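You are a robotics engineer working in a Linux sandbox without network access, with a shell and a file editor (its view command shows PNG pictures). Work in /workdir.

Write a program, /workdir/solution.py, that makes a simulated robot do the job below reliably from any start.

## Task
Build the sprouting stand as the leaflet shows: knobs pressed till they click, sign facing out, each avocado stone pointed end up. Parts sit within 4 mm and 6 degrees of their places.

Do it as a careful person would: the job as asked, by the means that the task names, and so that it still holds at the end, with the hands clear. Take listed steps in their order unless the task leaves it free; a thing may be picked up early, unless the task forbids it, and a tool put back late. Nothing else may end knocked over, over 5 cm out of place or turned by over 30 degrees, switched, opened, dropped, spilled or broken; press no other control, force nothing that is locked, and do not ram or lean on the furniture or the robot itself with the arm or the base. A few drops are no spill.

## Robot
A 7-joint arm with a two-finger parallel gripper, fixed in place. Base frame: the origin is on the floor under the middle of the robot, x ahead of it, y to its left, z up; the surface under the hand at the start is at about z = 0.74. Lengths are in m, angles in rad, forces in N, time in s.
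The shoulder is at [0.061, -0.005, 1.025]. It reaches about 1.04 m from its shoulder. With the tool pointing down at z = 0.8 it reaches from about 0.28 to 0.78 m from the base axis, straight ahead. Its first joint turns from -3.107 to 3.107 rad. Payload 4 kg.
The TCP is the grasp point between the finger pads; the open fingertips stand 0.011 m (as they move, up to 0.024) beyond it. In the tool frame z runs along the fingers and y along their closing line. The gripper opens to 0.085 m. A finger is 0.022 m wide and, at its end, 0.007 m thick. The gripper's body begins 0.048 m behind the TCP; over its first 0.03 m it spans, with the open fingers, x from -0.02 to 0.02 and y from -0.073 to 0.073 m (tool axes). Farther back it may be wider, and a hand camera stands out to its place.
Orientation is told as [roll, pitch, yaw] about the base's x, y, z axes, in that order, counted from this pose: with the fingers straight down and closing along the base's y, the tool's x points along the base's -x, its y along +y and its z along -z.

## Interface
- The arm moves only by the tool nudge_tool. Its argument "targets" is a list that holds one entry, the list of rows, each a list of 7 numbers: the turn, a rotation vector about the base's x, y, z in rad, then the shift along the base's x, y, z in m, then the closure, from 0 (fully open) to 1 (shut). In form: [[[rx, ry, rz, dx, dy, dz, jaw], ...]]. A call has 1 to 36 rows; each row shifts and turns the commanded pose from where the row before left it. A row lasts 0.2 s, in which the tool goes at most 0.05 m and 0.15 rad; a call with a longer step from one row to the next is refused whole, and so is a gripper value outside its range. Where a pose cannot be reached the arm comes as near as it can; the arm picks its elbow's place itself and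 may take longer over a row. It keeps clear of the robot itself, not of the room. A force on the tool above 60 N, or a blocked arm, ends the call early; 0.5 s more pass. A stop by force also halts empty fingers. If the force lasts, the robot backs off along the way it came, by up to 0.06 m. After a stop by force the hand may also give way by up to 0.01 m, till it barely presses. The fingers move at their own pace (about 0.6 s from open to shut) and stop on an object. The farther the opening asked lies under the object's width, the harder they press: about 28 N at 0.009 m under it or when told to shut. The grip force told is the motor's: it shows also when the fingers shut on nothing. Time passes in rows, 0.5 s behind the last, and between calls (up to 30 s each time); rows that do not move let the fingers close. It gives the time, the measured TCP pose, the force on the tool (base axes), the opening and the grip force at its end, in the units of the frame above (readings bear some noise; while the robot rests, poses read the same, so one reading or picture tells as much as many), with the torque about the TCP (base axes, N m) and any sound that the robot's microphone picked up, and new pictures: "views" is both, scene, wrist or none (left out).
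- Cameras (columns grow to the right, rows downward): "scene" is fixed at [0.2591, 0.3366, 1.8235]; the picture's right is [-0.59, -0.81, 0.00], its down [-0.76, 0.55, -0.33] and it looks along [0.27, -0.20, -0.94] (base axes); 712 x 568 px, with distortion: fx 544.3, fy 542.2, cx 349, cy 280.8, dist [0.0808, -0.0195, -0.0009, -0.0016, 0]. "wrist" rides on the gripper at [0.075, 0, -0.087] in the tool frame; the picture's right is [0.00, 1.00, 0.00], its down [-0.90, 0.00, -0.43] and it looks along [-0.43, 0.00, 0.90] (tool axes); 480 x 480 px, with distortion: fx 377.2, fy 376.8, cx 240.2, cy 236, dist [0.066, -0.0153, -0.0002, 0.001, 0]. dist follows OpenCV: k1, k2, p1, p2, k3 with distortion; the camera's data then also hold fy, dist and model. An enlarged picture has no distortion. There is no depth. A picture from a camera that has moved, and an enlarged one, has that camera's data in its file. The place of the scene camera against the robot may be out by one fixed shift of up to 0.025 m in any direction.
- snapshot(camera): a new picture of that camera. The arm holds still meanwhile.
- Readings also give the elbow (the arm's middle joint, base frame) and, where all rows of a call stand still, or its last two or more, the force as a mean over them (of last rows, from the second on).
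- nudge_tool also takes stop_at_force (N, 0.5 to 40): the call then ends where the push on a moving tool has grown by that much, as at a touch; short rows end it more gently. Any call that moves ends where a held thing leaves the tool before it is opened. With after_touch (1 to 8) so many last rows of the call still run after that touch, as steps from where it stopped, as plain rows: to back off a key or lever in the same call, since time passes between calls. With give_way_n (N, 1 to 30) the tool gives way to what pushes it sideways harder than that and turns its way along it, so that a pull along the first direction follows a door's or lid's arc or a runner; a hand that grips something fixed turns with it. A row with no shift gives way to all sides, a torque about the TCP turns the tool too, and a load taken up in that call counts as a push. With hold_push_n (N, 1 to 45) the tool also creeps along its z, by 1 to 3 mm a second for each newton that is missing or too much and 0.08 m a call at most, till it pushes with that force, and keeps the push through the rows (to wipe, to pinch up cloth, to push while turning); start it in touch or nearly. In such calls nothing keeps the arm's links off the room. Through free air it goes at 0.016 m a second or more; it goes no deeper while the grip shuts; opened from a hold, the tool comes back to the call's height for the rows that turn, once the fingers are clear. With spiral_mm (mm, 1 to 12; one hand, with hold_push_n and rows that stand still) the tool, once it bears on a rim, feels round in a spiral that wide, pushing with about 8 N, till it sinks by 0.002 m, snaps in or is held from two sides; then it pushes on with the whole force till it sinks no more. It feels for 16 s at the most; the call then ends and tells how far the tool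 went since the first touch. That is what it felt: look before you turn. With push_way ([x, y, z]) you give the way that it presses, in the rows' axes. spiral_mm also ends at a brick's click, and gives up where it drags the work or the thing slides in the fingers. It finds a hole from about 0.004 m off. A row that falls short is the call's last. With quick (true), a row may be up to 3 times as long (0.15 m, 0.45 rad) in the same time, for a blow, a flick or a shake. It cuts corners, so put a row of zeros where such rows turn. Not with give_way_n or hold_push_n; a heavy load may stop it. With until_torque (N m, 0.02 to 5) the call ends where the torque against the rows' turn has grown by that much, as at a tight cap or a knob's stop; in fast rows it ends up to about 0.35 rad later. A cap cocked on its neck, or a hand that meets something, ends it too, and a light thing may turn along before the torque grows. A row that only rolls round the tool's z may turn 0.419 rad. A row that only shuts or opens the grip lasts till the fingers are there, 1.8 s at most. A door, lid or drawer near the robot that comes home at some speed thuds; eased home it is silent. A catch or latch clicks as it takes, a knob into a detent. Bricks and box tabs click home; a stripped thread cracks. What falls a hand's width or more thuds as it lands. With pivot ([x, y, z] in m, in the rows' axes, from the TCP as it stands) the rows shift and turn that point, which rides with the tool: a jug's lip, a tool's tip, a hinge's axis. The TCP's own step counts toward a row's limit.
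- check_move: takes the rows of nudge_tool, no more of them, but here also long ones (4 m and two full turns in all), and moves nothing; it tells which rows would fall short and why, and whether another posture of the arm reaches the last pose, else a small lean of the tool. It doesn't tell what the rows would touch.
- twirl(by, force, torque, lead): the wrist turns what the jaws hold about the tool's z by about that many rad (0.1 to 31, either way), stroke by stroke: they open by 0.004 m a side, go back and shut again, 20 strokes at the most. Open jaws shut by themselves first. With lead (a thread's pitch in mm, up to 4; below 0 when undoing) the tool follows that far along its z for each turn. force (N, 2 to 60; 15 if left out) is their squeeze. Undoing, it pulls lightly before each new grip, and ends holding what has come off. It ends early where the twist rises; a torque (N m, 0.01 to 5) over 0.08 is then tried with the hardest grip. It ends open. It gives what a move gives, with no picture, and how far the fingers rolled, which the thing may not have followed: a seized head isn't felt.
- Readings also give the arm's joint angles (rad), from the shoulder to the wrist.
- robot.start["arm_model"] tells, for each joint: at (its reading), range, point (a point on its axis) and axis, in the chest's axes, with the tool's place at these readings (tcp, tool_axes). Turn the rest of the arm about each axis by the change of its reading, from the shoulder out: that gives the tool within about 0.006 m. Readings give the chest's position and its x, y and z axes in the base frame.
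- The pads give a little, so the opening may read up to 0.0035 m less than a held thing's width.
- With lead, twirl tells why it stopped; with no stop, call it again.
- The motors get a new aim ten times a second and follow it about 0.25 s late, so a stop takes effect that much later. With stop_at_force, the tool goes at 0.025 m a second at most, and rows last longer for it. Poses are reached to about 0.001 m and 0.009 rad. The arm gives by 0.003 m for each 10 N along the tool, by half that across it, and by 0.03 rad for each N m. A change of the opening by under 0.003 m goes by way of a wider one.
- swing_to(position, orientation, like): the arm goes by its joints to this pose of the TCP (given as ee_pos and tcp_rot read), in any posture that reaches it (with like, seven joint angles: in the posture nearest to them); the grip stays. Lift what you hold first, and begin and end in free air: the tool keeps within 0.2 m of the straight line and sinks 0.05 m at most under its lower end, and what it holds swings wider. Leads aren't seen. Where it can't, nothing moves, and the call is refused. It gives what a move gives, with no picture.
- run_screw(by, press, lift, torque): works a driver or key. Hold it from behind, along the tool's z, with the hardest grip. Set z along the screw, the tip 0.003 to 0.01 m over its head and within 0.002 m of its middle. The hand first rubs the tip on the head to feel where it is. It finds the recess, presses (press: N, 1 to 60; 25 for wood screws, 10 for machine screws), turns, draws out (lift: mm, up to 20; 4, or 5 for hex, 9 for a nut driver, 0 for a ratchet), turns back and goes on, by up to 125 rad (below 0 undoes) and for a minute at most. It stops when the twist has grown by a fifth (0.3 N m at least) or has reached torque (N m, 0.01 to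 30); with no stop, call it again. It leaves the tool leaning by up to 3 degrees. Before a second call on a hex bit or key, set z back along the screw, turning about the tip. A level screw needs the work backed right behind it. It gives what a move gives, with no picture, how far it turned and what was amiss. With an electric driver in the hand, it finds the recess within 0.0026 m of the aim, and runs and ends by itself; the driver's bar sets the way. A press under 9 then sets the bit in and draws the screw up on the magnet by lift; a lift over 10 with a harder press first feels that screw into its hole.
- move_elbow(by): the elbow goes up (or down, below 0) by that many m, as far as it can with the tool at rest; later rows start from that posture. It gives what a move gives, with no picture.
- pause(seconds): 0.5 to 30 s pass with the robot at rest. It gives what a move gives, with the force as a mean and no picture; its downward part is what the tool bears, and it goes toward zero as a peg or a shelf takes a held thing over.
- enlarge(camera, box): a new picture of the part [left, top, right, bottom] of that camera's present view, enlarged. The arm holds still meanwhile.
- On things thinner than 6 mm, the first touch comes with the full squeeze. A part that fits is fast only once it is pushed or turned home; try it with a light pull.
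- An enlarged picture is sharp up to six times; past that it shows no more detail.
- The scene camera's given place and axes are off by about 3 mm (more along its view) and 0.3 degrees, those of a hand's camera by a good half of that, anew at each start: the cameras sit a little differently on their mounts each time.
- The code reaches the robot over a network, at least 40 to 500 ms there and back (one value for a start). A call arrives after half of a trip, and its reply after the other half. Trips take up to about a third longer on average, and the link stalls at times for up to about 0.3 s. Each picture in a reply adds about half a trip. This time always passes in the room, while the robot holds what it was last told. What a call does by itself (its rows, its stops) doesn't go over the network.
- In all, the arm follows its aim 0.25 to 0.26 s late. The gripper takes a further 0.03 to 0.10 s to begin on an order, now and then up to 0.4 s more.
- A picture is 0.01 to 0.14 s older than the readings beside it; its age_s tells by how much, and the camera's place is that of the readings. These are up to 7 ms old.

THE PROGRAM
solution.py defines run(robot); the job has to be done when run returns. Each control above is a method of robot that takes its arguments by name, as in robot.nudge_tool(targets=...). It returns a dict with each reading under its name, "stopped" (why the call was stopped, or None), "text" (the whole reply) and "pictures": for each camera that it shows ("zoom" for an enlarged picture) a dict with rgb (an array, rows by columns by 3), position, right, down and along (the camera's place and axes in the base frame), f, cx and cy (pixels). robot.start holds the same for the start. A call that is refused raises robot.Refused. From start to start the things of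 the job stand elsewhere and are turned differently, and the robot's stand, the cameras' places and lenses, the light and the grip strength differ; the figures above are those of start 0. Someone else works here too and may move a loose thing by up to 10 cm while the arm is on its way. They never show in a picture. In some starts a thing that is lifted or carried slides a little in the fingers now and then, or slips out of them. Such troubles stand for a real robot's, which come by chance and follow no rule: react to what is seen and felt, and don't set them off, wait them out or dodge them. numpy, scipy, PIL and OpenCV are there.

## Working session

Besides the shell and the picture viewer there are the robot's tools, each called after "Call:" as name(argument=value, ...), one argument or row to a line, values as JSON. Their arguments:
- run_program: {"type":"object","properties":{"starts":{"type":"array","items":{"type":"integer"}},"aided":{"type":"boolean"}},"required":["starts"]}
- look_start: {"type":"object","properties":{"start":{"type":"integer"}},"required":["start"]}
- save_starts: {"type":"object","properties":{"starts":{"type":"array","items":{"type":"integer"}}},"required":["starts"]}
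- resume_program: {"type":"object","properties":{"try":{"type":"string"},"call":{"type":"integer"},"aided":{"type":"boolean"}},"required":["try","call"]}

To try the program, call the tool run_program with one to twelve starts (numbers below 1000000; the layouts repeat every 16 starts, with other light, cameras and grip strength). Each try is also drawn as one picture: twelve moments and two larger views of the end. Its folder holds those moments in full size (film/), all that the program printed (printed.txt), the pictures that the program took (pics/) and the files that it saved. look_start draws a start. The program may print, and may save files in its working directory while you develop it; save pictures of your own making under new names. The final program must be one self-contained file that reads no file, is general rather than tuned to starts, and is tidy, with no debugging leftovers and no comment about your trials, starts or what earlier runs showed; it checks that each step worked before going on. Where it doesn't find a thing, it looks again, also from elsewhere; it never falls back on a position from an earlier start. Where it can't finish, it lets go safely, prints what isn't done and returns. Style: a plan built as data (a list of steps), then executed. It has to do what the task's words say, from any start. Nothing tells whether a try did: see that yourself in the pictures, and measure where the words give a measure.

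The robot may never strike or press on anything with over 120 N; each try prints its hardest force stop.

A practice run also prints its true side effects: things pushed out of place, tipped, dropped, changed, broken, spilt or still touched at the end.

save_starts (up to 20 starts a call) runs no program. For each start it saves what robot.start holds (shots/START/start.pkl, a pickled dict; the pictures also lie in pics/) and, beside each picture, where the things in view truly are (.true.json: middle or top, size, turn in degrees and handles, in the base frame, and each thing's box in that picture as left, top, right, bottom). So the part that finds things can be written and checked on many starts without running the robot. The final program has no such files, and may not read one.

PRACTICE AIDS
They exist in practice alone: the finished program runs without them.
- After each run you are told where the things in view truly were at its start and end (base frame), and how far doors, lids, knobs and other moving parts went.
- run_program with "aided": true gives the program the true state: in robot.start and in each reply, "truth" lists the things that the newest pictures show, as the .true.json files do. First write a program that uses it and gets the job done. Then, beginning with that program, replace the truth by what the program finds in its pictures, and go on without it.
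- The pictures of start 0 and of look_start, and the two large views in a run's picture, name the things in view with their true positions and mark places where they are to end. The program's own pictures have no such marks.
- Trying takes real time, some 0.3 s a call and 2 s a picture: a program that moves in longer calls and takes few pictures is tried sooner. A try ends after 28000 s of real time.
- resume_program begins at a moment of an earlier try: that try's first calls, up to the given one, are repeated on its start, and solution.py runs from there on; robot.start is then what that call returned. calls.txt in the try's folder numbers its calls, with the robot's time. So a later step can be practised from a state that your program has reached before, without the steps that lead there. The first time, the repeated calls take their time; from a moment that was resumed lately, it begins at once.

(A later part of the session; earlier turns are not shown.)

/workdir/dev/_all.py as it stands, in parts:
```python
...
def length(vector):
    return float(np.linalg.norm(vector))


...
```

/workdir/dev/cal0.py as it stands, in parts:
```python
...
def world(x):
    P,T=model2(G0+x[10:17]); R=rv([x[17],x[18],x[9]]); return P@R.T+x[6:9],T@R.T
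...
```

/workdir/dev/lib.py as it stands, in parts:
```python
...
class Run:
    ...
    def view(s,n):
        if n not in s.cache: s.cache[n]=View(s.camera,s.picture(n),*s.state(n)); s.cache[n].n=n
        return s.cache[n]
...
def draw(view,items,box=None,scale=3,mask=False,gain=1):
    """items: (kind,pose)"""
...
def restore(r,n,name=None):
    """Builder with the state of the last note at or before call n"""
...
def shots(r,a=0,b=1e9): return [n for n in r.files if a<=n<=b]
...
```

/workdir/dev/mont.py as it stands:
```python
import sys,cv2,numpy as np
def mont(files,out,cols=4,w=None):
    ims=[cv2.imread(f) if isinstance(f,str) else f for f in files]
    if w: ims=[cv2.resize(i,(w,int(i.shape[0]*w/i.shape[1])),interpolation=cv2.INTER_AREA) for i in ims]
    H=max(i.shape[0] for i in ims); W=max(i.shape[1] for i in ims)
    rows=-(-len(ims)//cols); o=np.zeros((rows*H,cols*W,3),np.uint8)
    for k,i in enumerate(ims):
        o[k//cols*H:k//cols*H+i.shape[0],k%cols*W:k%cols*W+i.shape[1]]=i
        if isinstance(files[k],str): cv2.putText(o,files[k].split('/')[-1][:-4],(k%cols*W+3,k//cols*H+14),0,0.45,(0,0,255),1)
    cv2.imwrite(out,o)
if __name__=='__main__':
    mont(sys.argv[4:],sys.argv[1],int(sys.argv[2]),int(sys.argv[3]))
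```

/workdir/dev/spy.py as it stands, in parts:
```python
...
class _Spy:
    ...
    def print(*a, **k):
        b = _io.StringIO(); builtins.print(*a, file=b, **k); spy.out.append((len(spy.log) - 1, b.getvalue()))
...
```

```bash
cd /workdir/dev && cat trace.py spy.py lib.py crop.py calls.py
```

```text
# ---- dev tracing
import time as _t, copy as _copy
NOTES=[]
np.set_printoptions(precision=1,suppress=True,linewidth=170)
def _short(x):
    if isinstance(x,Part): return f"{x.kind}({x.middle[0]*1e3:.1f},{x.middle[1]*1e3:.1f},{x.middle[2]*1e3:.1f} y{heading(x.place)/DEG:.1f} t{angle_between(x.axis,UP)/DEG:.1f})"
    if isinstance(x,Step): return x.name
    if isinstance(x,Move): return f"Move({x.cost:.1f} {_short(x.part)} w{x.grip.width} lean{np.arctan2(x.hold[2,0],-x.hold[2,2])/DEG:.0f}{f'r{x.grip.roll}x{x.grip.x}' if x.grip.roll or x.grip.x else ''})" if x.part else 'None'
    if isinstance(x,View): return f"v{x.n}"
    if isinstance(x,(list,tuple)): return '['+' '.join(_short(y) for y in x[:3])+('..' if len(x)>3 else '')+']'
    if isinstance(x,np.ndarray): return str(x[:3,3]*1e3) if x.shape==(4,4) else '#'
    if isinstance(x,float): return f'{x:.2f}'
    return str(x)[:20]
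def _wrap(owner,name,after=False,state=False):
    f=getattr(owner,name) if not isinstance(owner,dict) else owner[name]
    def g(*a,**k):
        args=a if isinstance(owner,dict) else a[1:]
        txt=' '.join(_short(x) for x in args); t0=_t.process_time()
        if state: NOTES.append((name,len(SPY.log)-1,_state(a[0]),txt))
        if not after: print(name,txt)
        r=f(*a,**k)
        if after: print(' ',name,txt,'->',_short(r),' '.join(_short(x) for x in args[:1] if isinstance(x,Part) and _short(x) not in txt),f'{_t.process_time()-t0:.1f}s')
        return r
    if isinstance(owner,dict): owner[name]=g
    else: setattr(owner,name,g)
def _state(o):
    w=o.world; e=getattr(o,'eyes',o); ld=e.pilot.load
    return dict(parts=[(p.kind,p.place.copy(),PLAN.index(p.step) if p.step else None) for p in w.parts],mount=e.camera.mount.copy(),grey=e.camera.grey,table=w.table,area=w.area,load=ld and (ld.kind,ld.place.copy()))
_snap=Eyes.snap
def _snap2(s):
    v=_snap(s); v.n=len(SPY.log)-1; return v
Eyes.snap=_snap2
for _n in ('work_on','pick_up','insert','set_down','press','look_over_stand','free_hand'): _wrap(Builder,_n,state=True)
for _n in ('inspect','aim_at'): _wrap(Builder,_n,True,True)
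for _n in ('survey','examine','review','find_all'): _wrap(Eyes,_n,state=True)
for _n in ('relocate','read_sign'): _wrap(Eyes,_n,True,True)
_ml=Eyes.measure_load
def _ml2(s,v):
    if s.pilot.load is None: return []
    NOTES.append(('measure_load',len(SPY.log)-1,_state(s),''))
    b=Part(s.pilot.load.kind,v.tool@s.pilot.load.place); _depth[0]+=1; r=_ml(s,v); _depth[0]-=1
    print('  load',_short(r[0]),'shift',v.tool[:3,:3].T@(r[0].middle-b.middle)*1e3,'turn',v.tool[:3,:3].T@turn_of(r[0].place@inverse(b.place))/DEG,'support %.2f'%_b(r[0],[v])); return r
Eyes.measure_load=_ml2
_b=support; _depth=[0]
def support(p,v,o=(),unseen=0.0,riders=()):
    r=_b(p,v,o,unseen,riders)
    if not _depth[0]: print('   support',_short(p),_short(float(r)))
    return r
_s=search
def search(kind,views,table,others,tier,area):
    _depth[0]+=1; t0=_t.process_time()
    try: r=_s(kind,views,table,others,tier,area)
    finally: _depth[0]-=1
    print('   search',kind,tier,' '.join(f'{s:.2f}@{p.middle[0]*1e3:.0f},{p.middle[1]*1e3:.0f},{p.middle[2]*1e3:.0f}t{angle_between(p.axis,UP)/DEG:.0f}' for s,p in r[:5]),f'{_t.process_time()-t0:.1f}s'); return r


# ================================================================ development harness
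cv2.setNumThreads(1)
import pickle as _pickle, sys as _sys, io as _io, time as _time, traceback as _tb
class _Spy:
    def __init__(s, robot, hide):
        s.r = robot; s.hide = hide; s.Refused = robot.Refused; s.log = []; s.out = []
        s.start = s.keep('start', {}, robot.start)
    def keep(s, name, kw, r):
        e = {k: v for k, v in r.items() if k not in ('pictures', 'text')}
        e['call'] = name; e['kw'] = kw; e['cpu'] = _time.process_time()
        e['pictures'] = {k: {a: b for a, b in v.items() if a != 'rgb'} for k, v in (r.get('pictures') or {}).items()}
        e['text'] = '\n'.join(l for l in r['text'].split('\n') if not l.startswith('truth'))
        s.log.append(e); s.truth = r.get('truth')
        return {k: v for k, v in r.items() if not (s.hide and k == 'truth')}
    def __getattr__(s, name):
        def f(**kw):
            if _time.process_time() > globals().get('BUDGET', 1500): raise RuntimeError('dev budget used up')
            try: r = getattr(s.r, name)(**kw)
            except s.Refused as e:
                s.log.append(dict(call=name, kw=kw, refused=str(e), pictures={})); raise
            return s.keep(name, kw, r)
        return f
_inner = run
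def run(robot):
    global print, SPY
    spy = SPY = _Spy(robot, globals().get('HIDE', True))
    import builtins
    def print(*a, **k):
        b = _io.StringIO(); builtins.print(*a, file=b, **k); spy.out.append((len(spy.log) - 1, b.getvalue()))
    try: _inner(spy)
    except Exception: print(_tb.format_exc())
    finally:
        _pickle.dump(dict(log=spy.log, out=spy.out, notes=globals().get('NOTES')), open('log.pkl', 'wb'))
        open('out.txt', 'w').write(''.join(f'[{n}] {t}' for n, t in spy.out))
        builtins.print(spy.out[-1][1][-200:] if spy.out else '')
import glob,pickle,sys,os,time
_src=''.join(open(f).read() for f in sorted(glob.glob('/workdir/src/*.py')))
open('/workdir/dev/_all.py','w').write(_src) if not os.path.exists('/workdir/dev/_all.py') or open('/workdir/dev/_all.py').read()!=_src else None
sys.path.insert(0,'/workdir/dev')
from _all import *
import _all
from mont import mont
np.set_printoptions(precision=2,suppress=True,linewidth=170)
class Run:
    def __init__(s,pat):
        s.d=sorted(glob.glob('/workdir/runs/'+pat))[-1]; L=pickle.load(open(s.d+'/log.pkl','rb'))
        s.log,s.notes,s.out=L['log'],L['notes'],L['out']; s.camera=Camera(); s.cache={}
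        s.files=dict(zip([n for n,e in enumerate(s.log) if n and e['pictures']],[f for f in sorted(glob.glob(s.d+'/pics/*.png'),key=lambda f:int(f.split('/')[-1].split('_')[0])) if '/000_' not in f]))
    def state(s,n):
        while 'ee_pos' not in s.log[n]: n-=1
        e=s.log[n]; return pose(e['ee_pos'],Rotation.from_euler('xyz',e['tcp_rot']).as_matrix()@FINGERS_DOWN),e['grip_width']
    def picture(s,n):
        k,p=list(s.log[n]['pictures'].items())[-1]
        return dict(p,rgb=cv2.imread(s.files[n])[...,::-1].copy())
    def view(s,n):
        if n not in s.cache: s.cache[n]=View(s.camera,s.picture(n),*s.state(n)); s.cache[n].n=n
        return s.cache[n]
    def tagged(s,tag): return [n for t,n in s.notes if t==tag]
    def truth(s,ns,kind):
        res=[]
        for n in np.atleast_1d(ns):
            for t in s.log[n].get('truth') or []:
                if t['name'].endswith(kind) and all(length(np.array(t['centre'])-r['centre'])>.01 for r in res): res.append(t)
        return res
def tpose(t): return pose([*t['centre'][:2],t['centre'][2]-t['size'][2]/2],about_z(t['yaw']*DEG))
def draw(view,items,box=None,scale=3,mask=False,gain=1):
    """items: (kind,pose)"""
    im=np.clip(view.rgb[...,::-1]*gain,0,255).astype(np.uint8).copy()
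    if mask: im[~view.free]=im[~view.free]//2+np.array([80,0,80],np.uint8)
    P=[]
    for k,T in items:
        sh=SHAPES[k] if isinstance(k,str) else k
        p,_=sh.edges(apply(inverse(T),view.eye[:3,3]),view.pixel_size(T[:3,3])*4); P.append(view.project(apply(T,p)))
    if box is None:
        u=P[0]; c=(u.min(0)+u.max(0))/2; h=max(np.ptp(u,axis=0).max()/2*1.25,25); box=(c[0]-h,c[1]-h,c[0]+h,c[1]+h); scale=scale*80/h
    M=np.array([[scale,0,-box[0]*scale],[0,scale,-box[1]*scale]],float)
    o=cv2.warpAffine(im,M,(int(round((box[2]-box[0])*scale)),int(round((box[3]-box[1])*scale))),flags=cv2.INTER_CUBIC)
    for u in P:
        for x,y in u@M[:,:2].T+M[:,2]:
            if abs(x)<1e4 and abs(y)<1e4: cv2.circle(o,(int(x*8),int(y*8)),8,(255,0,255),-1,cv2.LINE_AA,3)
    cv2.putText(o,str(getattr(view,'n','')),(3,14),0,.5,(0,255,255),1)
    return o
RUNS=['010_start%d'%n for n in range(16,28)]
def calibrated(pat):
    r=Run(pat); ns=r.tagged('survey')+r.tagged('cal'); r.camera.balance([r.view(n) for n in r.tagged('survey')])
    r.base=calibrate(r.camera,Part('base',tpose(r.truth(ns,'base')[0])),[r.view(n) for n in ns]); return r
def true_world(r,clutter=True):
    ns=r.tagged('survey'); V=[r.view(n) for n in ns]; w=World(); w.table=r.base.place[2,3]; w.area=table_area(V,w.table)
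    w.parts=[r.base]+[Part(k,tpose(t)) for k in SHAPES if k not in('base','rack') for t in r.truth([0]+ns,k)]
    b=min(w.of('board'),key=lambda p:p.middle[0]); T=b.place@pose([-.0017,0,-.005]); w.parts.append(Part('rack',T))
    d=w.of('deck')[0]; d.place=search('deck',V,w,[],0,w.around(d.middle,.02))[0][1].place
    if clutter: w.map_clutter(V+[r.view(n) for n in r.tagged('cal')])
    return w
def show_map(w,s=2):
    c=cv2.applyColorMap((np.sqrt(w.clutter/.3).clip(0,1)*255).astype(np.uint8),cv2.COLORMAP_JET); c[w.clutter==0]=40; c[w.heights(w.parts)>0]=255
    return cv2.resize(c[::-1,::-1],None,fx=s,fy=s,interpolation=0)
class FakeRobot:
    def __init__(s,start): s.start=start
def restore(r,n,name=None):
    """Builder with the state of the last note at or before call n"""
    note=[x for x in r.notes if x[1]<=n and (name is None or x[0]==name)][-1]; st=note[2]
    b=Builder(FakeRobot(r.log[0])); w=b.world; w.table,w.area=st['table'],st['area']
    w.parts=[Part(k,p.copy(),None if i is None else PLAN[i]) for k,p,i in st['parts']]
    r.camera.mount,r.camera.grey=st['mount'].copy(),st['grey']; b.eyes.camera=r.camera
    b.pilot.load=st['load'] and Part(st['load'][0],st['load'][1].copy())
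    b.arm.tool,b.arm.opening=r.state(note[1]); b.arm.aim=b.arm.tool.copy()
    return b
def shots(r,a=0,b=1e9): return [n for n in r.files if a<=n<=b]
def nearest_truth(r,n,part):
    for m in range(n,max(n-3,-1),-1):
        c=[t for t in r.log[m].get('truth') or [] if t['name'].endswith(part.kind)]
        if c: return min(c,key=lambda t:length(part.middle-t['centre']))
from lib import *
def crops(pat,a,b,xyz,half=.075,count=4,size=250):
    r=Run(pat); c=np.array(xyz,float); V=[r.view(n) for n in shots(r,a,b)]
    V=sorted([v for v in V if v.shows(c+np.mgrid[-1:2,-1:2,0:1].reshape(3,-1).T*half*.4).mean()>.8],key=lambda v:v.pixel_size(c))
    V=[V[i] for i in np.unique(np.linspace(0,len(V)-1,count).astype(int))]; o=[]
    for v in V:
        u=v.project(c); h=half/v.pixel_size(c); o.append(cv2.resize(draw(v,[],(u[0]-h,u[1]-h,u[0]+h,u[1]+h),size/2/h),(size,size)))
    return np.hstack(o+[np.zeros((size,size,3),np.uint8)]*(count-len(o)))
if __name__=='__main__':
    cv2.imwrite('o.png',np.vstack([crops('017_start46',88,162,(.618,.369,.769),count=5),crops('017_start47',162,632,(.46,.393,.742),count=5),crops('017_start48',172,555,(.521,.312,.748),count=5)]))
import sys,pickle,glob,numpy as np
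np.set_printoptions(precision=1,suppress=True,linewidth=200)
def show(d,a,b,kind=None):
    L=pickle.load(open(glob.glob(d)[-1]+'/log.pkl','rb')); out={}
    for n,t in L['out']: out.setdefault(n,[]).append(t.strip()[:150])
    ee=None
    for n,e in enumerate(L['log']):
        if 'ee_pos' in e: ee=np.array(e['ee_pos'])
        if a<=n<=b:
            kw={k:v for k,v in e['kw'].items() if k!='targets'}
            s=f"{n} {e['call'][:5]}"+(f"{len(e['kw']['targets'][0])}" if 'targets' in e['kw'] else '')+(' '+','.join(f'{k[:5]}={v}' for k,v in kw.items()) if e['call']=='nudge_tool' and kw else '')
            if 'ee_pos' in e: s+=f" t{e['clock']:.0f} {ee*1e3} F{np.array(e['wrist_force'])} w{e['grip_width']*1e3:.1f} {(e['stopped'] or '')[8:52]} {e.get('heard','')}"
            if 'refused' in e: s+=' REFUSED '+e['refused'][:100]
            if kind and e.get('truth'):
                c=[t for t in e['truth'] if t['name'].endswith(kind)]
                if c:
                    t=min(c,key=lambda t:np.linalg.norm(t['centre']-ee)); s+=f" | {(np.array(t['centre'])*1e3).round().astype(int)} y{t['yaw']:.0f} t{t['tilt']}"
            print(s)
            if not kind:
                for t in out.get(n,[]): print('     >',t)
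if __name__=='__main__': show('runs/'+sys.argv[1],int(sys.argv[2]),int(sys.argv[3]),sys.argv[4] if len(sys.argv)>4 else None)
```

```bash
cd /workdir/dev && export OMP_NUM_THREADS=1 OPENBLAS_NUM_THREADS=1; python rep.py '018*' | grep -v '^ *File\|\^\^' | cut -c1-2600
```

```text
== 018_start49 t1407 cpu355 [39] examine deck(735.5,127.7,758.9 y90.6 t0.2) True
  dec[114] 0.6/0 <<[124] the part left the fingers>> EX | dec[157] 0.0/0. | lkno[175] 0.6/0 | lkno[178] 0.6/0. | rkno[199] 0.6/-5 <<[210] DEVDROP 4 3>> <<[211] the part left the fingers>> EX | rkno[246] <<[246] found no way to take hold of it>> EX EX EX EX | rkno[326] <<[326] a knob is nowhere to be seen>> EX EX EX EX EX EX EX | rkno[436] <<[436] a knob is nowhere to be seen>> EX EX EX EX EX EX | rkno[534] <<[534] a knob is nowhere to be seen>> EX | rkno[568] <<[568] found no way to take hold of it>> <<[568] too many attempts>> <<[570] right knob, middle beaker, left beaker, >>
  truth:  right knob:MISSING middle beake:MISSING left beaker:MISSING right beaker:MISSING middle colla:MISSING left collar:MISSING right collar:MISSING middle stone:MISSING left stone:MISSING right stone:MISS
== 018_start50 t1068 cpu500 [44] examine deck(677.1,286.8,758.2 y84.9 t0.1) True
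  lkno[139] 0.4/0 <<[150] DEVDROP 24 25>> <<[151] the part left the fingers>> EX | lkno[185] 0.5/0. | mbea[230] 0.1/0 <<[239] DEVDROP 7 3>> <<[240] the part left the fingers>> EX EX | mbea[283] 0.2/-5. | rbea[325] 0.5/-104 | rbea[334] 0.5/-104 | rbea[341] 0.5/-104 | rbea[348] 0.5/-104 | rbea[355] 0.5/-104 | rbea[362] 0.5/-104 | rbea[369] 0.5/-104 | rbea[376] 0.5/-104 | rbea[383] 0.5/-104 <<[390] too many attempts>> <<[392] right beaker, middle collar, left collar>>
  truth:  sign:1.7mm/4deg right beaker:MISSING middle colla:MISSING left collar:MISSING right collar:MISSING middle stone:MISSING left stone:MISSING right stone:MISSING
== 018_start51 t3824 cpu2544 [38] examine deck(701.4,108.8,759.4 y83.7 t0.5) True
  rboa[74] 0.7/-20 SLID[1.4 0.1 7. ]-0.1s0.61. | dec[126] 1.8/-5r-8x-36 SLID[-0.2  0.2 -0.3]2.4s0.63. | lkno[147] 0.7/-5 <<[158] DEVDROP 21 3>> <<[159] the part left the fingers>> EX | lkno[194] 1.0/-15. | rkno[214] 0.7/-104 DOWN SLID[0.2 0.1 0.1]-0.0s0.17 | rkno[238] 3.0/-62 <<[251] the fingers did not get hold of the knob>> EX | rkno[285] 3.0/-68 SLID[-1.6  0.   2. ]0.0s0.42. PRESS <<[313] the knob is not in its seat>> EX | rkno[347] 3.5/-68. | mbea[367] 0.1/0 <<[381] DEVDROP 12 3>> <<[382] the part left the fingers>> EX | mbea[419] 0.2/5. | rbea[461] 2.3/-128 <<[471] the beaker is not where it was>> EX | rbea[505] 3.9/-50. | lcol[549] 0.0/0 <<[562] DEVDROP 10 3>> <<[563] the part left the fingers>> EX EX EX EX EX EX EX EX | lcol[679] <<[679] a collar is nowhere to be seen>> <<[685] it found no way there; nothing moved>> EX | lcol[720] 0.4/-10. | rcol[741] <<[741] found no way to take hold of it>> EX EX EX | rcol[802] 7.4/50 <<[811] the collar is not where it was>> EX EX EX EX | rcol[898] <<[898] a collar is nowhere to be seen>> EX EX | rcol[943] <<[943] found no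 way to take hold of it>> EX EX EX EX EX EX EX EX EX | rcol[1081] <<[1081] a collar is nowhere to be seen>> EX | rcol[1117] <<[1117] found no way to take hold of it>> EX EX EX EX EX EX <<[1214] read(self.robot.nudge_tool(targets=[rows], **options))
    if _time.process_time() > globals().get('BUDGET', 1500): raise RuntimeError('dev budget used up')
RuntimeError: dev budget used up>>
  truth:  right collar:MISSING middle stone:MISSING left stone:MISSING right stone:MISSING
== 018_start52 t1238 cpu264 [38] examine deck(684.4,175.4,757.6 y90.1 t0.6) True
  rboa[73] 0.6/15 SLID[-0.3  0.2  1.1]-0.2s0.48. | rkno[169] 1.0/-15 <<[178] DEVDROP 6 3>> <<[179] the part left the fingers>> EX | rkno[218] 0.5/-92 DOWN | rkno[237] 3.2/-68 SLID[ 0.9  0.2 -2.1]0.0s0.20 SLID[-0.   0.1 -0. ]0.0s0.18 <<[254] the base is not where it was>> DOWN | rkno[294] 3.2/-68 SLID[ 1.3  0.2 -2.1]0.0s0.25 SLID[-1.  -0.1  1.2]0.0s0.25 <<[311] the base is not where it was>> DOWN | rkno[347] 3.2/-68 SLID[ 1.3  0.1 -2.2]0.0s0.27 <<[364] the base is not where it was>> DOWN | rkno[400] 3.2/-68 <<[419] the base is not where it was>> DOWN | rkno[456] 3.2/-68 SLID[ 7.1 -0.5  3. ]-0.0s0.29 SLID[-0.1 -0.2 -0.1]-0.0s0.16 <<[475] the base is not where it was>> DOWN SLID[-0.1  0.  -0.1]-0.0s0.10 EX | rkno[520] 2.9/-56 SLID[-3.   0.1  4.1]0.0s0.48 <<[540] the base is not where it was>> DOWN | rkno[574] 2.9/-56 SLID[-3.3 -0.1  4. ]0.0s0.39 <<[590] the base is not where it was>> <<[590] too many attempts>> DOWN <<[602] right knob, middle beaker, left beaker, >>
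  truth:  right knob:MISSING middle beake:MISSING left beaker:MISSING right beaker:MISSING middle colla:MISSING left collar:MISSING right collar:MISSING middle stone:MISSING left stone:MISSING right stone:MISS
```

```bash
cd /workdir && sed -n '/^\[32[0-9]\]/,/^\[342\]/p' runs/018_start50/out.txt | cut -c1-230 | head -50; echo; grep -n "beaker" runs/018_start50/out.txt | sed -n '1,60p' | grep -v support | cut -c1-220 | head -40
```

```text
[325]    support beaker(565.1,361.5,816.1 y133.1 t0.1) 0.44
[325]   inspect beaker(564.8,362.4,815.9 y133.1 t0.1) left beaker -> None beaker(565.1,361.5,816.1 y133.1 t0.1) 0.1s
[325] work_on right beaker
[325] pick_up Move(0.5 beaker(340.9,137.0,761.2 y60.3 t90.4) w44 lean-104)
[330]    support beaker(341.9,136.3,761.2 y59.9 t90.4) 0.08
[330]    support beaker(341.9,136.7,761.2 y60.1 t90.4) 0.09
[330]    support beaker(343.2,137.0,761.2 y60.0 t90.4) 0.08
[330]    support beaker(338.5,136.9,761.2 y61.2 t90.4) 0.08
[330]    support beaker(340.0,139.0,761.2 y61.0 t90.4) 0.06
[330]    support beaker(341.2,134.9,761.2 y59.7 t90.4) 0.09
[330]    search beaker 0 0.10@243,36,786t0 0.08@271,75,786t0 0.08@379,141,786t0 0.07@356,71,786t0 0.07@331,162,786t0 0.7s
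[330]    support beaker(243.0,35.6,785.9 y-0.0 t0.0) 0.11
[330]    support beaker(271.2,74.8,785.9 y0.0 t0.0) 0.08
[330]   relocate beaker(340.9,137.0,761.2 y60.3 t90.4) [v330] [] -> False  1.1s
[332]    support beaker(338.5,138.4,761.2 y66.1 t90.4) 0.11
[332]    support beaker(341.7,136.9,761.2 y60.1 t90.4) 0.07
[332]    support beaker(343.6,136.7,761.2 y59.8 t90.4) 0.07
[332]    support beaker(338.0,136.9,761.2 y60.7 t90.4) 0.08
[332]    support beaker(339.3,140.1,761.2 y62.4 t90.4) 0.09
[332]    support beaker(340.7,135.6,761.2 y61.8 t90.4) 0.07
[332]    search beaker 0 0.11@228,11,786t0 0.09@355,122,786t0 0.08@314,138,786t0 0.07@351,162,786t0 0.04@277,171,786t0 0.6s
[332]    support beaker(227.9,10.8,785.9 y0.0 t0.0) 0.09
[332]    support beaker(354.6,121.5,785.9 y0.0 t0.0) 0.09
[332]   relocate beaker(340.9,137.0,761.2 y60.3 t90.4) [v332] [] -> False  0.9s
[334]    support beaker(338.7,139.3,761.2 y61.9 t90.4) 0.23
[334]    support beaker(338.7,139.2,761.2 y61.9 t90.4) 0.23
[334]    support beaker(343.9,136.3,761.2 y60.2 t90.4) 0.09
[334]    support beaker(338.6,139.1,761.2 y61.9 t90.4) 0.22
[334]    support beaker(338.8,139.4,761.2 y61.9 t90.4) 0.22
[334]    support beaker(341.1,136.9,761.2 y60.8 t90.4) 0.02
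[334]    search beaker 0 0.14@355,121,786t0 0.11@324,151,786t0 0.05@255,210,786t0 0.6s
[334]    support beaker(354.8,121.2,785.9 y-0.0 t0.0) 0.13
[334]    support beaker(323.5,150.8,785.9 y-0.0 t0.0) 0.11
[334]   relocate beaker(340.9,137.0,761.2 y60.3 t90.4) [v334] [] -> True beaker(338.7,139.3,761.2 y61.9 t90.4) 1.0s
[334] work_on right beaker
[334] pick_up Move(0.5 beaker(338.7,139.3,761.2 y61.9 t90.4) w44 lean-104)
[337]    support beaker(339.4,138.7,761.2 y62.4 t90.4) 0.07
[337]    support beaker(338.7,139.4,761.2 y60.9 t90.4) 0.08
[337]    support beaker(340.5,139.2,761.2 y61.4 t90.4) 0.06
[337]    support beaker(336.8,139.0,761.2 y63.0 t90.4) 0.05
[337]    support beaker(338.9,141.4,761.2 y62.0 t90.4) 0.05
[337]    support beaker(338.8,137.5,761.2 y62.4 t90.4) 0.07
[337]    search beaker 0 0.09@270,77,786t0 0.08@362,146,786t0 0.07@338,187,786t0 0.07@270,40,786t0 0.07@357,75,786t0 0.7s
[337]    support beaker(270.8,77.0,785.9 y-0.0 t0.0) 0.08
[337]    support beaker(362.5,146.1,785.9 y0.0 t0.0) 0.07
[337]   relocate beaker(338.7,139.3,761.2 y61.9 t90.4) [v337] [] -> False  1.0s
[339]    support beaker(339.7,138.7,761.2 y63.6 t90.4) 0.08
[339]    support beaker(339.0,140.2,761.2 y61.3 t90.4) 0.11
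[339]    support beaker(339.9,139.5,761.2 y63.4 t90.4) 0.09
[339]    support beaker(338.0,139.0,761.2 y61.3 t90.4) 0.08

20:[56]    search beaker 0 0.44@437,68,786t0 0.40@708,81,786t0 0.39@329,155,786t0 0.11@639,423,786t0 0.10@571,-242,786t0 2.8s
126:[230] work_on middle beaker
127:[230] pick_up Move(0.1 beaker(437.0,67.7,785.9 y0.0 t0.0) w44 lean0)
129:[233]   relocate beaker(437.0,67.7,785.9 y0.0 t0.0) [v233] [] -> True beaker(436.7,67.1,785.9 y0.0 t0.0) 0.1s
130:[238] insert middle beaker [ 0.  8. 30.]
132:[240] middle beaker: the part left the fingers
157:[267]    search beaker 0 0.36@301,155,786t0 0.12@357,161,786t0 0.12@393,272,786t0 0.11@715,364,786t0 0.09@698,203,786t0 4.8s
158:[267] examine beaker(300.6,155.3,785.9 y-0.0 t0.0) False
161:[275]    search beaker 0 0.33@300,155,786t0 0.08@325,189,786t0 1.0s
162:[275]    search beaker 1 0.43@300,155,785t0 0.13@333,141,761t89 4.7s
163:[275]    search beaker 2 0.43@300,155,785t0 0.13@333,141,761t89 13.2s
164:[275]    search beaker 1 0.40@341,137,761t90 0.34@708,81,878t179 0.31@689,230,769t87 0.25@709,341,754t87 0.20@299,156,871t180 44.1s
165:[275] examine beaker(340.9,137.0,761.1 y-116.6 t89.9) False
168:[283]    search beaker 0 0.11@342,161,786t0 0.09@322,117,786t0 0.8s
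169:[283]    search beaker 1 0.39@341,137,761t90 0.08@331,110,791t89 6.5s
170:[283]    search beaker 2 0.39@341,137,761t90 0.12@334,153,804t72 0.08@310,113,790t108 20.1s
171:[283] work_on middle beaker
172:[283] pick_up Move(0.2 beaker(300.1,155.1,784.9 y-0.0 t0.3) w44 lean-5)
174:[287]   relocate beaker(300.1,155.1,784.9 y-0.0 t0.3) [v287] [] -> True beaker(300.7,154.9,784.9 y0.1 t0.3) 0.1s
175:[294] insert middle beaker [ 0.  8. 30.]
178:[297]   relocate base(553.5,290.9,754.9 y-92.2 t0.0) [v297] [beaker(562.9,289.7,897.3 y148.2 t0.1)] -> True base(553.8,290.6,754.9 y-92.3 t0.0) 0.3s
179:[297]   aim_at middle beaker [561.8 290.2 769.9] v297 -> [562.9 290.3 769.9]  0.0s
181:[305]   inspect beaker(561.9,290.6,815.9 y147.8 t0.1) middle beaker -> None beaker(562.2,290.9,815.8 y147.8 t0.1) 0.1s
182:[305] work_on left beaker
183:[305] pick_up Move(0.8 beaker(707.4,81.2,785.9 y0.0 t0.0) w44 lean-10)
185:[309]   relocate beaker(707.4,81.2,785.9 y0.0 t0.0) [v309] [] -> True beaker(707.4,80.8,785.9 y0.0 t0.0) 0.0s
186:[315] insert left beaker [-72.   8.  30.]
194:[319]   relocate base(553.8,290.6,754.9 y-92.3 t0.0) [v319] [beaker(564.5,360.9,896.2 y132.6 t0.5)] -> True base(553.0,290.3,754.9 y-92.1 t0.0) 1.6s
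195:[319]   aim_at left beaker [563.5 361.9 769.9] v319 -> [564.4 361.9 769.9]  0.0s
197:[325]   inspect beaker(564.8,362.4,815.9 y133.1 t0.1) left beaker -> None beaker(565.1,361.5,816.1 y133.1 t0.1) 0.1s
198:[325] work_on right beaker
199:[325] pick_up Move(0.5 beaker(340.9,137.0,761.2 y60.3 t90.4) w44 lean-104)
```

```bash
cd /workdir/dev && export OMP_NUM_THREADS=1 OPENBLAS_NUM_THREADS=1; cat > t25.py <<'E'
from lib import *
rows=[]
for pat,ns in (('018_start50',(326,334)),('018_start52',(237,255)),('018_start51',(461,472))):
    r=Run(pat); S=shots(r,*ns)[:4]; ims=[]
    for n in S:
        b=restore(r,n); v=r.view(n)
        ims.append(cv2.resize(draw(v,[(p.kind,p.place) for p in b.world.parts],(0,0,480,480),1),(400,400)))
    rows.append(np.hstack(ims+[np.zeros((400,400,3),np.uint8)]*(4-len(ims))))
cv2.imwrite('o.png',np.vstack(rows))
E
rm -f o.png; timeout 300 python t25.py
```

```text
(no output)
```

View /workdir/dev/o.png

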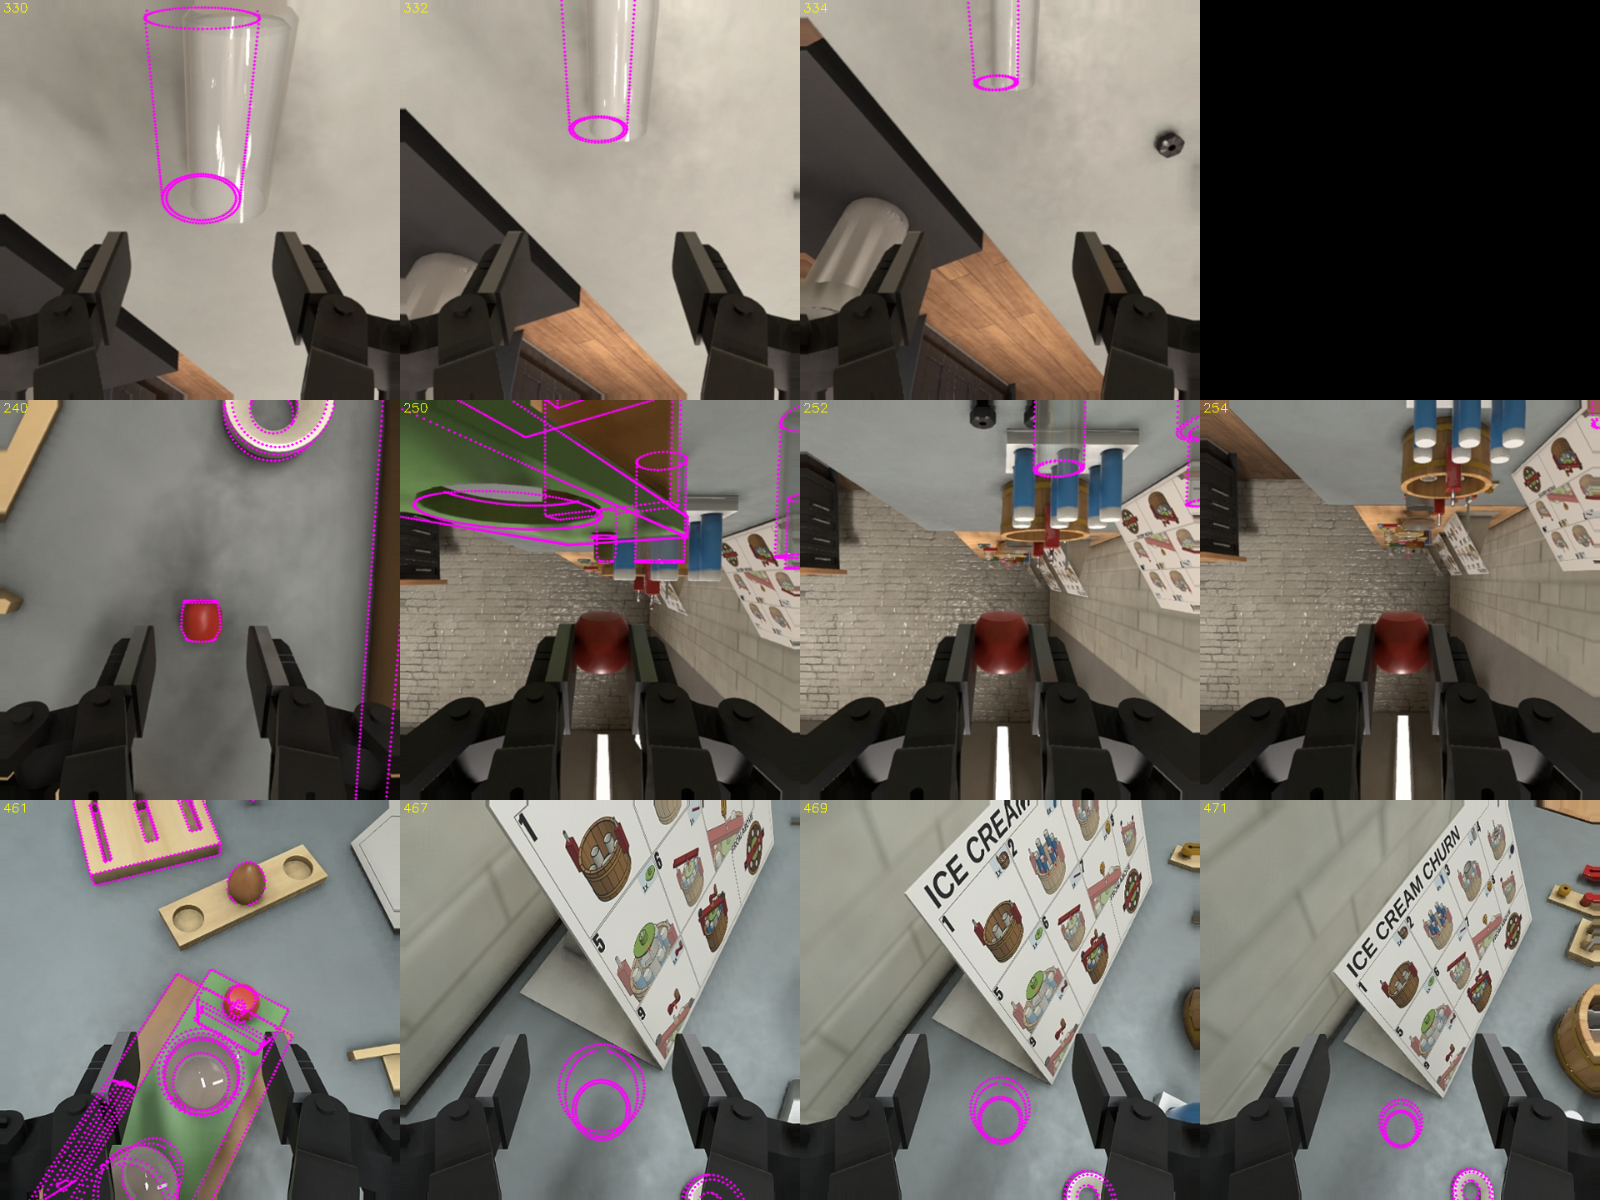

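```bash
cd /workdir && grep -v "   support" runs/018_start51/out.txt | awk -F'[][]' '$2>=158 && $2<=550' | grep -v "relocate base\|aim_at\|free_hand\|review\|find_all\|survey\| load " | cut -c1-200
```

```text
[158] DEVDROP 21 3
[159] left knob: the part left the fingers
[187]    search knob 0 0.18@653,135,751t0 1.2s
[187]    search knob 1 0.40@650,132,753t95 0.24@300,101,770t0 0.15@650,139,771t97 3.7s
[187]    search knob 2 0.49@650,133,754t112 0.20@300,97,774t28 0.19@641,127,770t55 6.7s
[187] examine knob(649.6,132.6,754.1 y-60.8 t112.1) False
[194]    search knob 0 0.25@649,133,751t0 0.6s
[194]    search knob 1 0.33@649,132,753t77 1.7s
[194]    search knob 2 0.49@650,132,752t121 3.2s
[194] work_on left knob
[194] pick_up Move(1.0 knob(299.7,94.6,750.9 y0.0 t0.0) w22 lean-15)
[197]   relocate knob(299.7,94.6,750.9 y0.0 t0.0) [v197] [] -> True knob(300.2,95.3,750.9 y0.0 t0.0) 0.0s
[203] insert left knob [-120.    8.   90.]
[214]   inspect knob(578.6,265.4,840.9 y-29.9 t0.3) left knob -> None knob(579.1,265.7,840.8 y-29.9 t0.2) 0.1s
[214] work_on right knob
[214] pick_up Move(0.7 knob(649.7,132.5,752.2 y-62.9 t119.8) w22 lean-104)
[220]   relocate knob(649.7,132.5,752.2 y-62.9 t119.8) [v220] [] -> True knob(649.3,133.1,752.2 y-65.5 t119.8) 0.1s
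[227] set_down [389.8 469.1 750.6]
[238] work_on right knob
[238] pick_up Move(3.0 knob(395.6,459.9,751.1 y-62.1 t87.0) w22 lean-62)
[243]    search knob 0 0.16@393,476,751t0 0.3s
[243]   relocate knob(395.6,459.9,751.1 y-62.1 t87.0) [v243] [] -> True knob(398.0,459.6,751.1 y-64.0 t87.0) 0.7s
[251] right knob: the fingers did not get hold of the knob
[278]    search knob 0 0.15@622,-406,751t0 0.15@389,477,751t0 1.8s
[278]    search knob 1 0.53@390,477,753t83 0.27@620,-408,753t175 4.5s
[278] examine knob(390.4,476.7,753.2 y147.5 t83.0) False
[285]    search knob 0 0.16@392,476,751t0 0.6s
[285]    search knob 1 0.48@391,476,751t86 1.8s
[285]    search knob 2 0.48@391,476,751t86 0.10@387,477,768t38 4.2s
[285] work_on right knob
[285] pick_up Move(3.0 knob(390.7,476.4,750.9 y150.6 t85.7) w22 lean-68)
[288]   relocate knob(390.7,476.4,750.9 y150.6 t85.7) [v288] [] -> True knob(390.7,476.7,750.9 y151.2 t85.7) 0.0s
[293] insert right knob [120.   8.  90.]
[304] press knob(408.9,99.2,840.9 y-59.7 t0.4)
[313] right knob: the knob is not in its seat
[340]    search knob 0 0.14@622,-407,751t0 0.9s
[340]    search knob 1 0.57@404,106,841t91 0.30@620,-409,751t176 0.08@622,-409,768t82 0.00@407,109,781t180 2.7s
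[340] examine knob(404.1,106.3,841.1 y-58.5 t91.3) False
[347]    search knob 0  0.0s
[347]    search knob 1 0.52@404,106,841t86 1.5s
[347]    search knob 2 0.32@405,107,839t155 2.1s
[347] work_on right knob
[347] pick_up Move(3.5 knob(404.4,105.8,840.9 y120.6 t86.3) w22 lean-68)
[349]   relocate knob(404.4,105.8,840.9 y120.6 t86.3) [v349] [] -> True knob(404.1,106.4,840.9 y120.5 t86.3) 0.0s
[353] insert right knob [120.   8.  90.]
[367]   inspect knob(411.4,94.7,840.9 y-60.1 t0.1) right knob -> None knob(409.9,96.7,840.5 y-60.1 t0.1) 0.1s
[367] work_on middle beaker
[367] pick_up Move(0.1 beaker(620.0,-98.3,786.4 y-0.0 t0.0) w44 lean0)
[373]   relocate beaker(620.0,-98.3,786.4 y-0.0 t0.0) [v373] [] -> True beaker(619.6,-98.6,786.4 y-0.0 t0.0) 0.1s
[380] insert middle beaker [ 0.  8. 30.]
[381] DEVDROP 12 3
[382] middle beaker: the part left the fingers
[409]    search beaker 0 0.14@683,191,786t0 0.11@703,-18,786t0 0.11@372,78,786t0 0.11@739,186,786t0 0.10@745,236,786t0 3.4s
[409]    search beaker 1 0.34@807,-187,877t179 0.32@766,-71,877t177 0.24@722,163,774t90 0.18@679,167,759t89 0.18@724,236,765t85 32.0s
[409] examine beaker(806.9,-186.7,877.2 y-180.0 t178.9) False
[419]    search beaker 0 0.09@832,-219,786t0 0.07@787,-156,786t0 0.6s
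[419]    search beaker 1 0.34@807,-187,876t180 0.14@839,-190,762t97 0.14@828,-217,794t88 3.2s
[419]    search beaker 2 0.34@807,-187,876t180 0.16@838,-179,823t162 0.14@843,-161,790t54 0.14@828,-222,761t89 0.13@775,-220,780t125 10.7s
[419] work_on middle beaker
[419] pick_up Move(0.2 beaker(767.2,-69.2,786.4 y-0.0 t0.0) w44 lean5)
[422]   relocate beaker(767.2,-69.2,786.4 y-0.0 t0.0) [v422] [] -> True beaker(768.3,-69.2,786.4 y0.0 t0.0) 0.0s
[427] insert middle beaker [ 0.  8. 30.]
[436]   inspect beaker(494.2,179.1,816.4 y150.6 t0.3) middle beaker -> None beaker(494.6,178.9,816.6 y150.6 t0.4) 0.1s
[436] work_on left beaker
[436] pick_up Move(2.7 beaker(806.9,-187.1,786.4 y0.0 t0.0) w44 lean44)
[440]   relocate beaker(806.9,-187.1,786.4 y0.0 t0.0) [v440] [] -> True beaker(807.3,-186.6,786.4 y-0.0 t0.0) 0.0s
[446] insert left beaker [-72.   8.  30.]
[461]   inspect beaker(544.5,229.6,816.4 y-105.2 t0.1) left beaker -> None beaker(544.6,230.0,817.3 y-105.2 t0.2) 0.1s
[461] work_on right beaker
[461] pick_up Move(2.3 beaker(807.3,-187.1,876.3 y-180.0 t179.6) w44 lean-128)
[467]    search beaker 0 0.10@834,-220,786t0 0.09@757,-228,786t0 0.08@888,-217,786t0 0.08@839,-127,786t0 0.07@836,-175,786t0 0.6s
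[467]   relocate beaker(807.3,-187.1,876.3 y-180.0 t179.6) [v467] [] -> False  0.9s
[469]    search beaker 0 0.12@735,-170,786t0 0.11@757,-255,786t0 0.11@911,-244,786t0 0.10@790,-227,786t0 0.09@777,-147,786t0 0.7s
[469]   relocate beaker(807.3,-187.1,876.3 y-180.0 t179.6) [v469] [] -> False  1.0s
[471]    search beaker 0 0.20@704,-172,786t0 0.17@758,-278,786t0 0.14@923,-227,786t0 0.13@789,-228,786t0 0.11@844,-143,786t0 0.7s
[471]   relocate beaker(807.3,-187.1,876.3 y-180.0 t179.6) [v471] [] -> False  1.0s
[471] right beaker: the beaker is not where it was
[498]    search base 0 0.10@479,207,755t0 4.0s
[498]    search beaker 0 0.14@739,186,786t0 0.11@656,225,786t0 0.11@708,24,786t0 0.10@678,182,786t0 0.10@595,347,786t0 2.5s
[498]    search beaker 1 0.24@722,163,773t90 0.21@679,168,762t90 0.21@690,-172,802t177 0.20@668,53,760t92 0.19@713,51,775t88 35.4s
[498]    search beaker 2 0.20@522,-58,821t164 0.17@669,-163,785t143 0.17@534,-62,786t161 0.16@662,522,781t126 0.15@346,-24,816t163 465.8s
[498] examine beaker(441.5,129.1,815.4 y-135.3 t1.7) False
[505]    search beaker 0  0.0s
[505]    search beaker 1 0.35@443,147,852t90 0.12@455,128,884t90 0.12@441,151,908t179 0.07@418,111,885t91 0.07@446,107,851t89 10.3s
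[505]    search beaker 2 0.35@443,147,852t90 0.15@426,99,881t161 0.11@450,135,912t38 24.2s
[505] work_on right beaker
[505] pick_up Move(3.9 beaker(442.8,147.4,852.0 y94.0 t90.1) w44 lean-50)
[508]   relocate beaker(442.8,147.4,852.0 y94.0 t90.1) [v508] [] -> True beaker(442.9,145.9,852.0 y94.0 t90.1) 0.1s
[515] insert right beaker [72.  8. 30.]
[527]   inspect beaker(443.8,126.4,816.4 y90.3 t0.2) right beaker -> None beaker(444.0,125.3,816.1 y90.3 t0.1) 0.1s
[527] work_on middle collar
[527] pick_up Move(0.0 collar(539.5,-64.3,750.4 y0.0 t0.0) w54 lean0)
[531]   relocate collar(539.5,-64.3,750.4 y0.0 t0.0) [v531] [] -> True collar(539.4,-64.7,750.4 y-0.0 t0.0) 0.1s
[539] insert middle collar [  0.   8. 114.]
[549]   inspect collar(495.4,178.2,864.4 y-134.6 t0.2) middle collar -> None collar(494.6,179.1,865.6 y-134.6 t0.1) 0.2s
[549] work_on left collar
[549] pick_up Move(0.0 collar(685.6,-171.7,750.4 y-0.0 t0.0) w54 lean0)
    arm.glide(*path[1:-1], goal, step=step)
```

View /workdir/runs/018_start51/film.png

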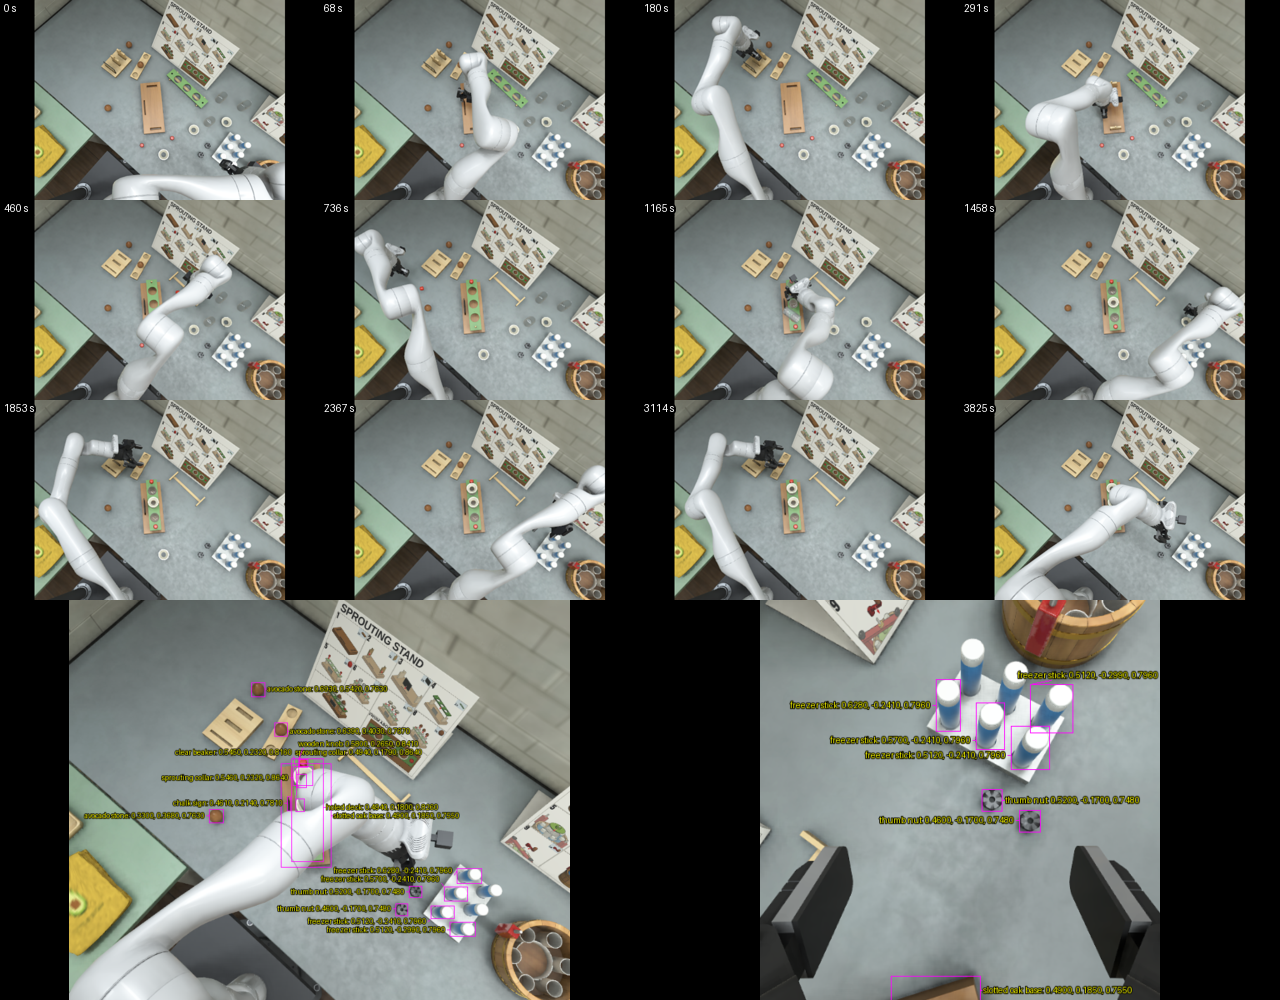

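```bash
cd /workdir/dev && export OMP_NUM_THREADS=1 OPENBLAS_NUM_THREADS=1; cat > q9.py <<'E'
from lib import *
for d in sorted(glob.glob('/workdir/runs/'+sys.argv[1])):
    if not os.path.exists(d+'/log.pkl'): continue
    r=Run(d.split('/')[-1]); L=r.log; last=None; dev=-9
    for n,t in r.out:
        if t.startswith('DEVDROP'): dev=n
        if t.startswith(('insert','set_down')): last=n
        if 'left the fingers' in t and n-dev>2 and not t.startswith('Trace'):
            m=last or n
            while m>0 and L[m].get('grasp_force',0)>3 and L[m-1].get('grasp_force',0)>3: m-=1
            k=t.split(':')[0].split()[-1]; p=np.array(L[n]['ee_pos']); p0=np.array(L[m]['ee_pos'])
            c=[x for e in L[n:n+30] for x in e.get('truth') or [] if x['name'].endswith(k)]
            old=[x for e in L[:m] for x in e.get('truth') or [] if x['name'].endswith(k)]
            new=[x for x in c if all(length(np.array(x['centre'])-o['centre'])>.003 for o in old)]
            print(d[-11:],t.split(':')[0],'call',n,'dt %.1f'%(L[n]['clock']-L[m]['clock']),'moved',((p-p0)*1e3).round(),'->',[( (np.array(x['centre'])*1e3).round().astype(int).tolist(),x['tilt']) for x in new[-1:]],'from',(p0*1e3).round())
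E
timeout 500 python q9.py '01*'
```

```text
010_start21 TROUBLE the part left the fingers
 call 136 dt 0.0 moved [0. 0. 0.] -> [] from [511. 142. 969.]
010_start23 TROUBLE the part left the fingers
 call 186 dt 0.0 moved [0. 0. 0.] -> [] from [590. -34. 805.]
010_start24 TROUBLE the part left the fingers
 call 69 dt 3.8 moved [  67. -121.  163.] -> [] from [422. 604. 807.]
010_start24 TROUBLE the part left the fingers
 call 145 dt 0.0 moved [0. 0. 0.] -> [] from [615. 106. 969.]
010_start25 TROUBLE the part left the fingers
 call 94 dt 21.7 moved [  6.   3. -20.] -> [] from [436. 138. 864.]
015_start40 middle collar call 218 dt 3.5 moved [ -8. 134.  69.] -> [([657, 15, 750], 0)] from [658. -62. 764.]
015_start41 middle beaker call 218 dt 1.2 moved [0. 0. 3.] -> [([677, -167, 786], 0)] from [ 672. -166.  853.]
017_start45 deck call 316 dt 5.6 moved [-126.    3.   80.] -> [([519, 143, 774], 0)] from [625. 141. 807.]
018_start49 deck call 124 dt 3.8 moved [-27.  -6. 261.] -> [([725, 122, 758], 0)] from [736. 127. 771.]
```

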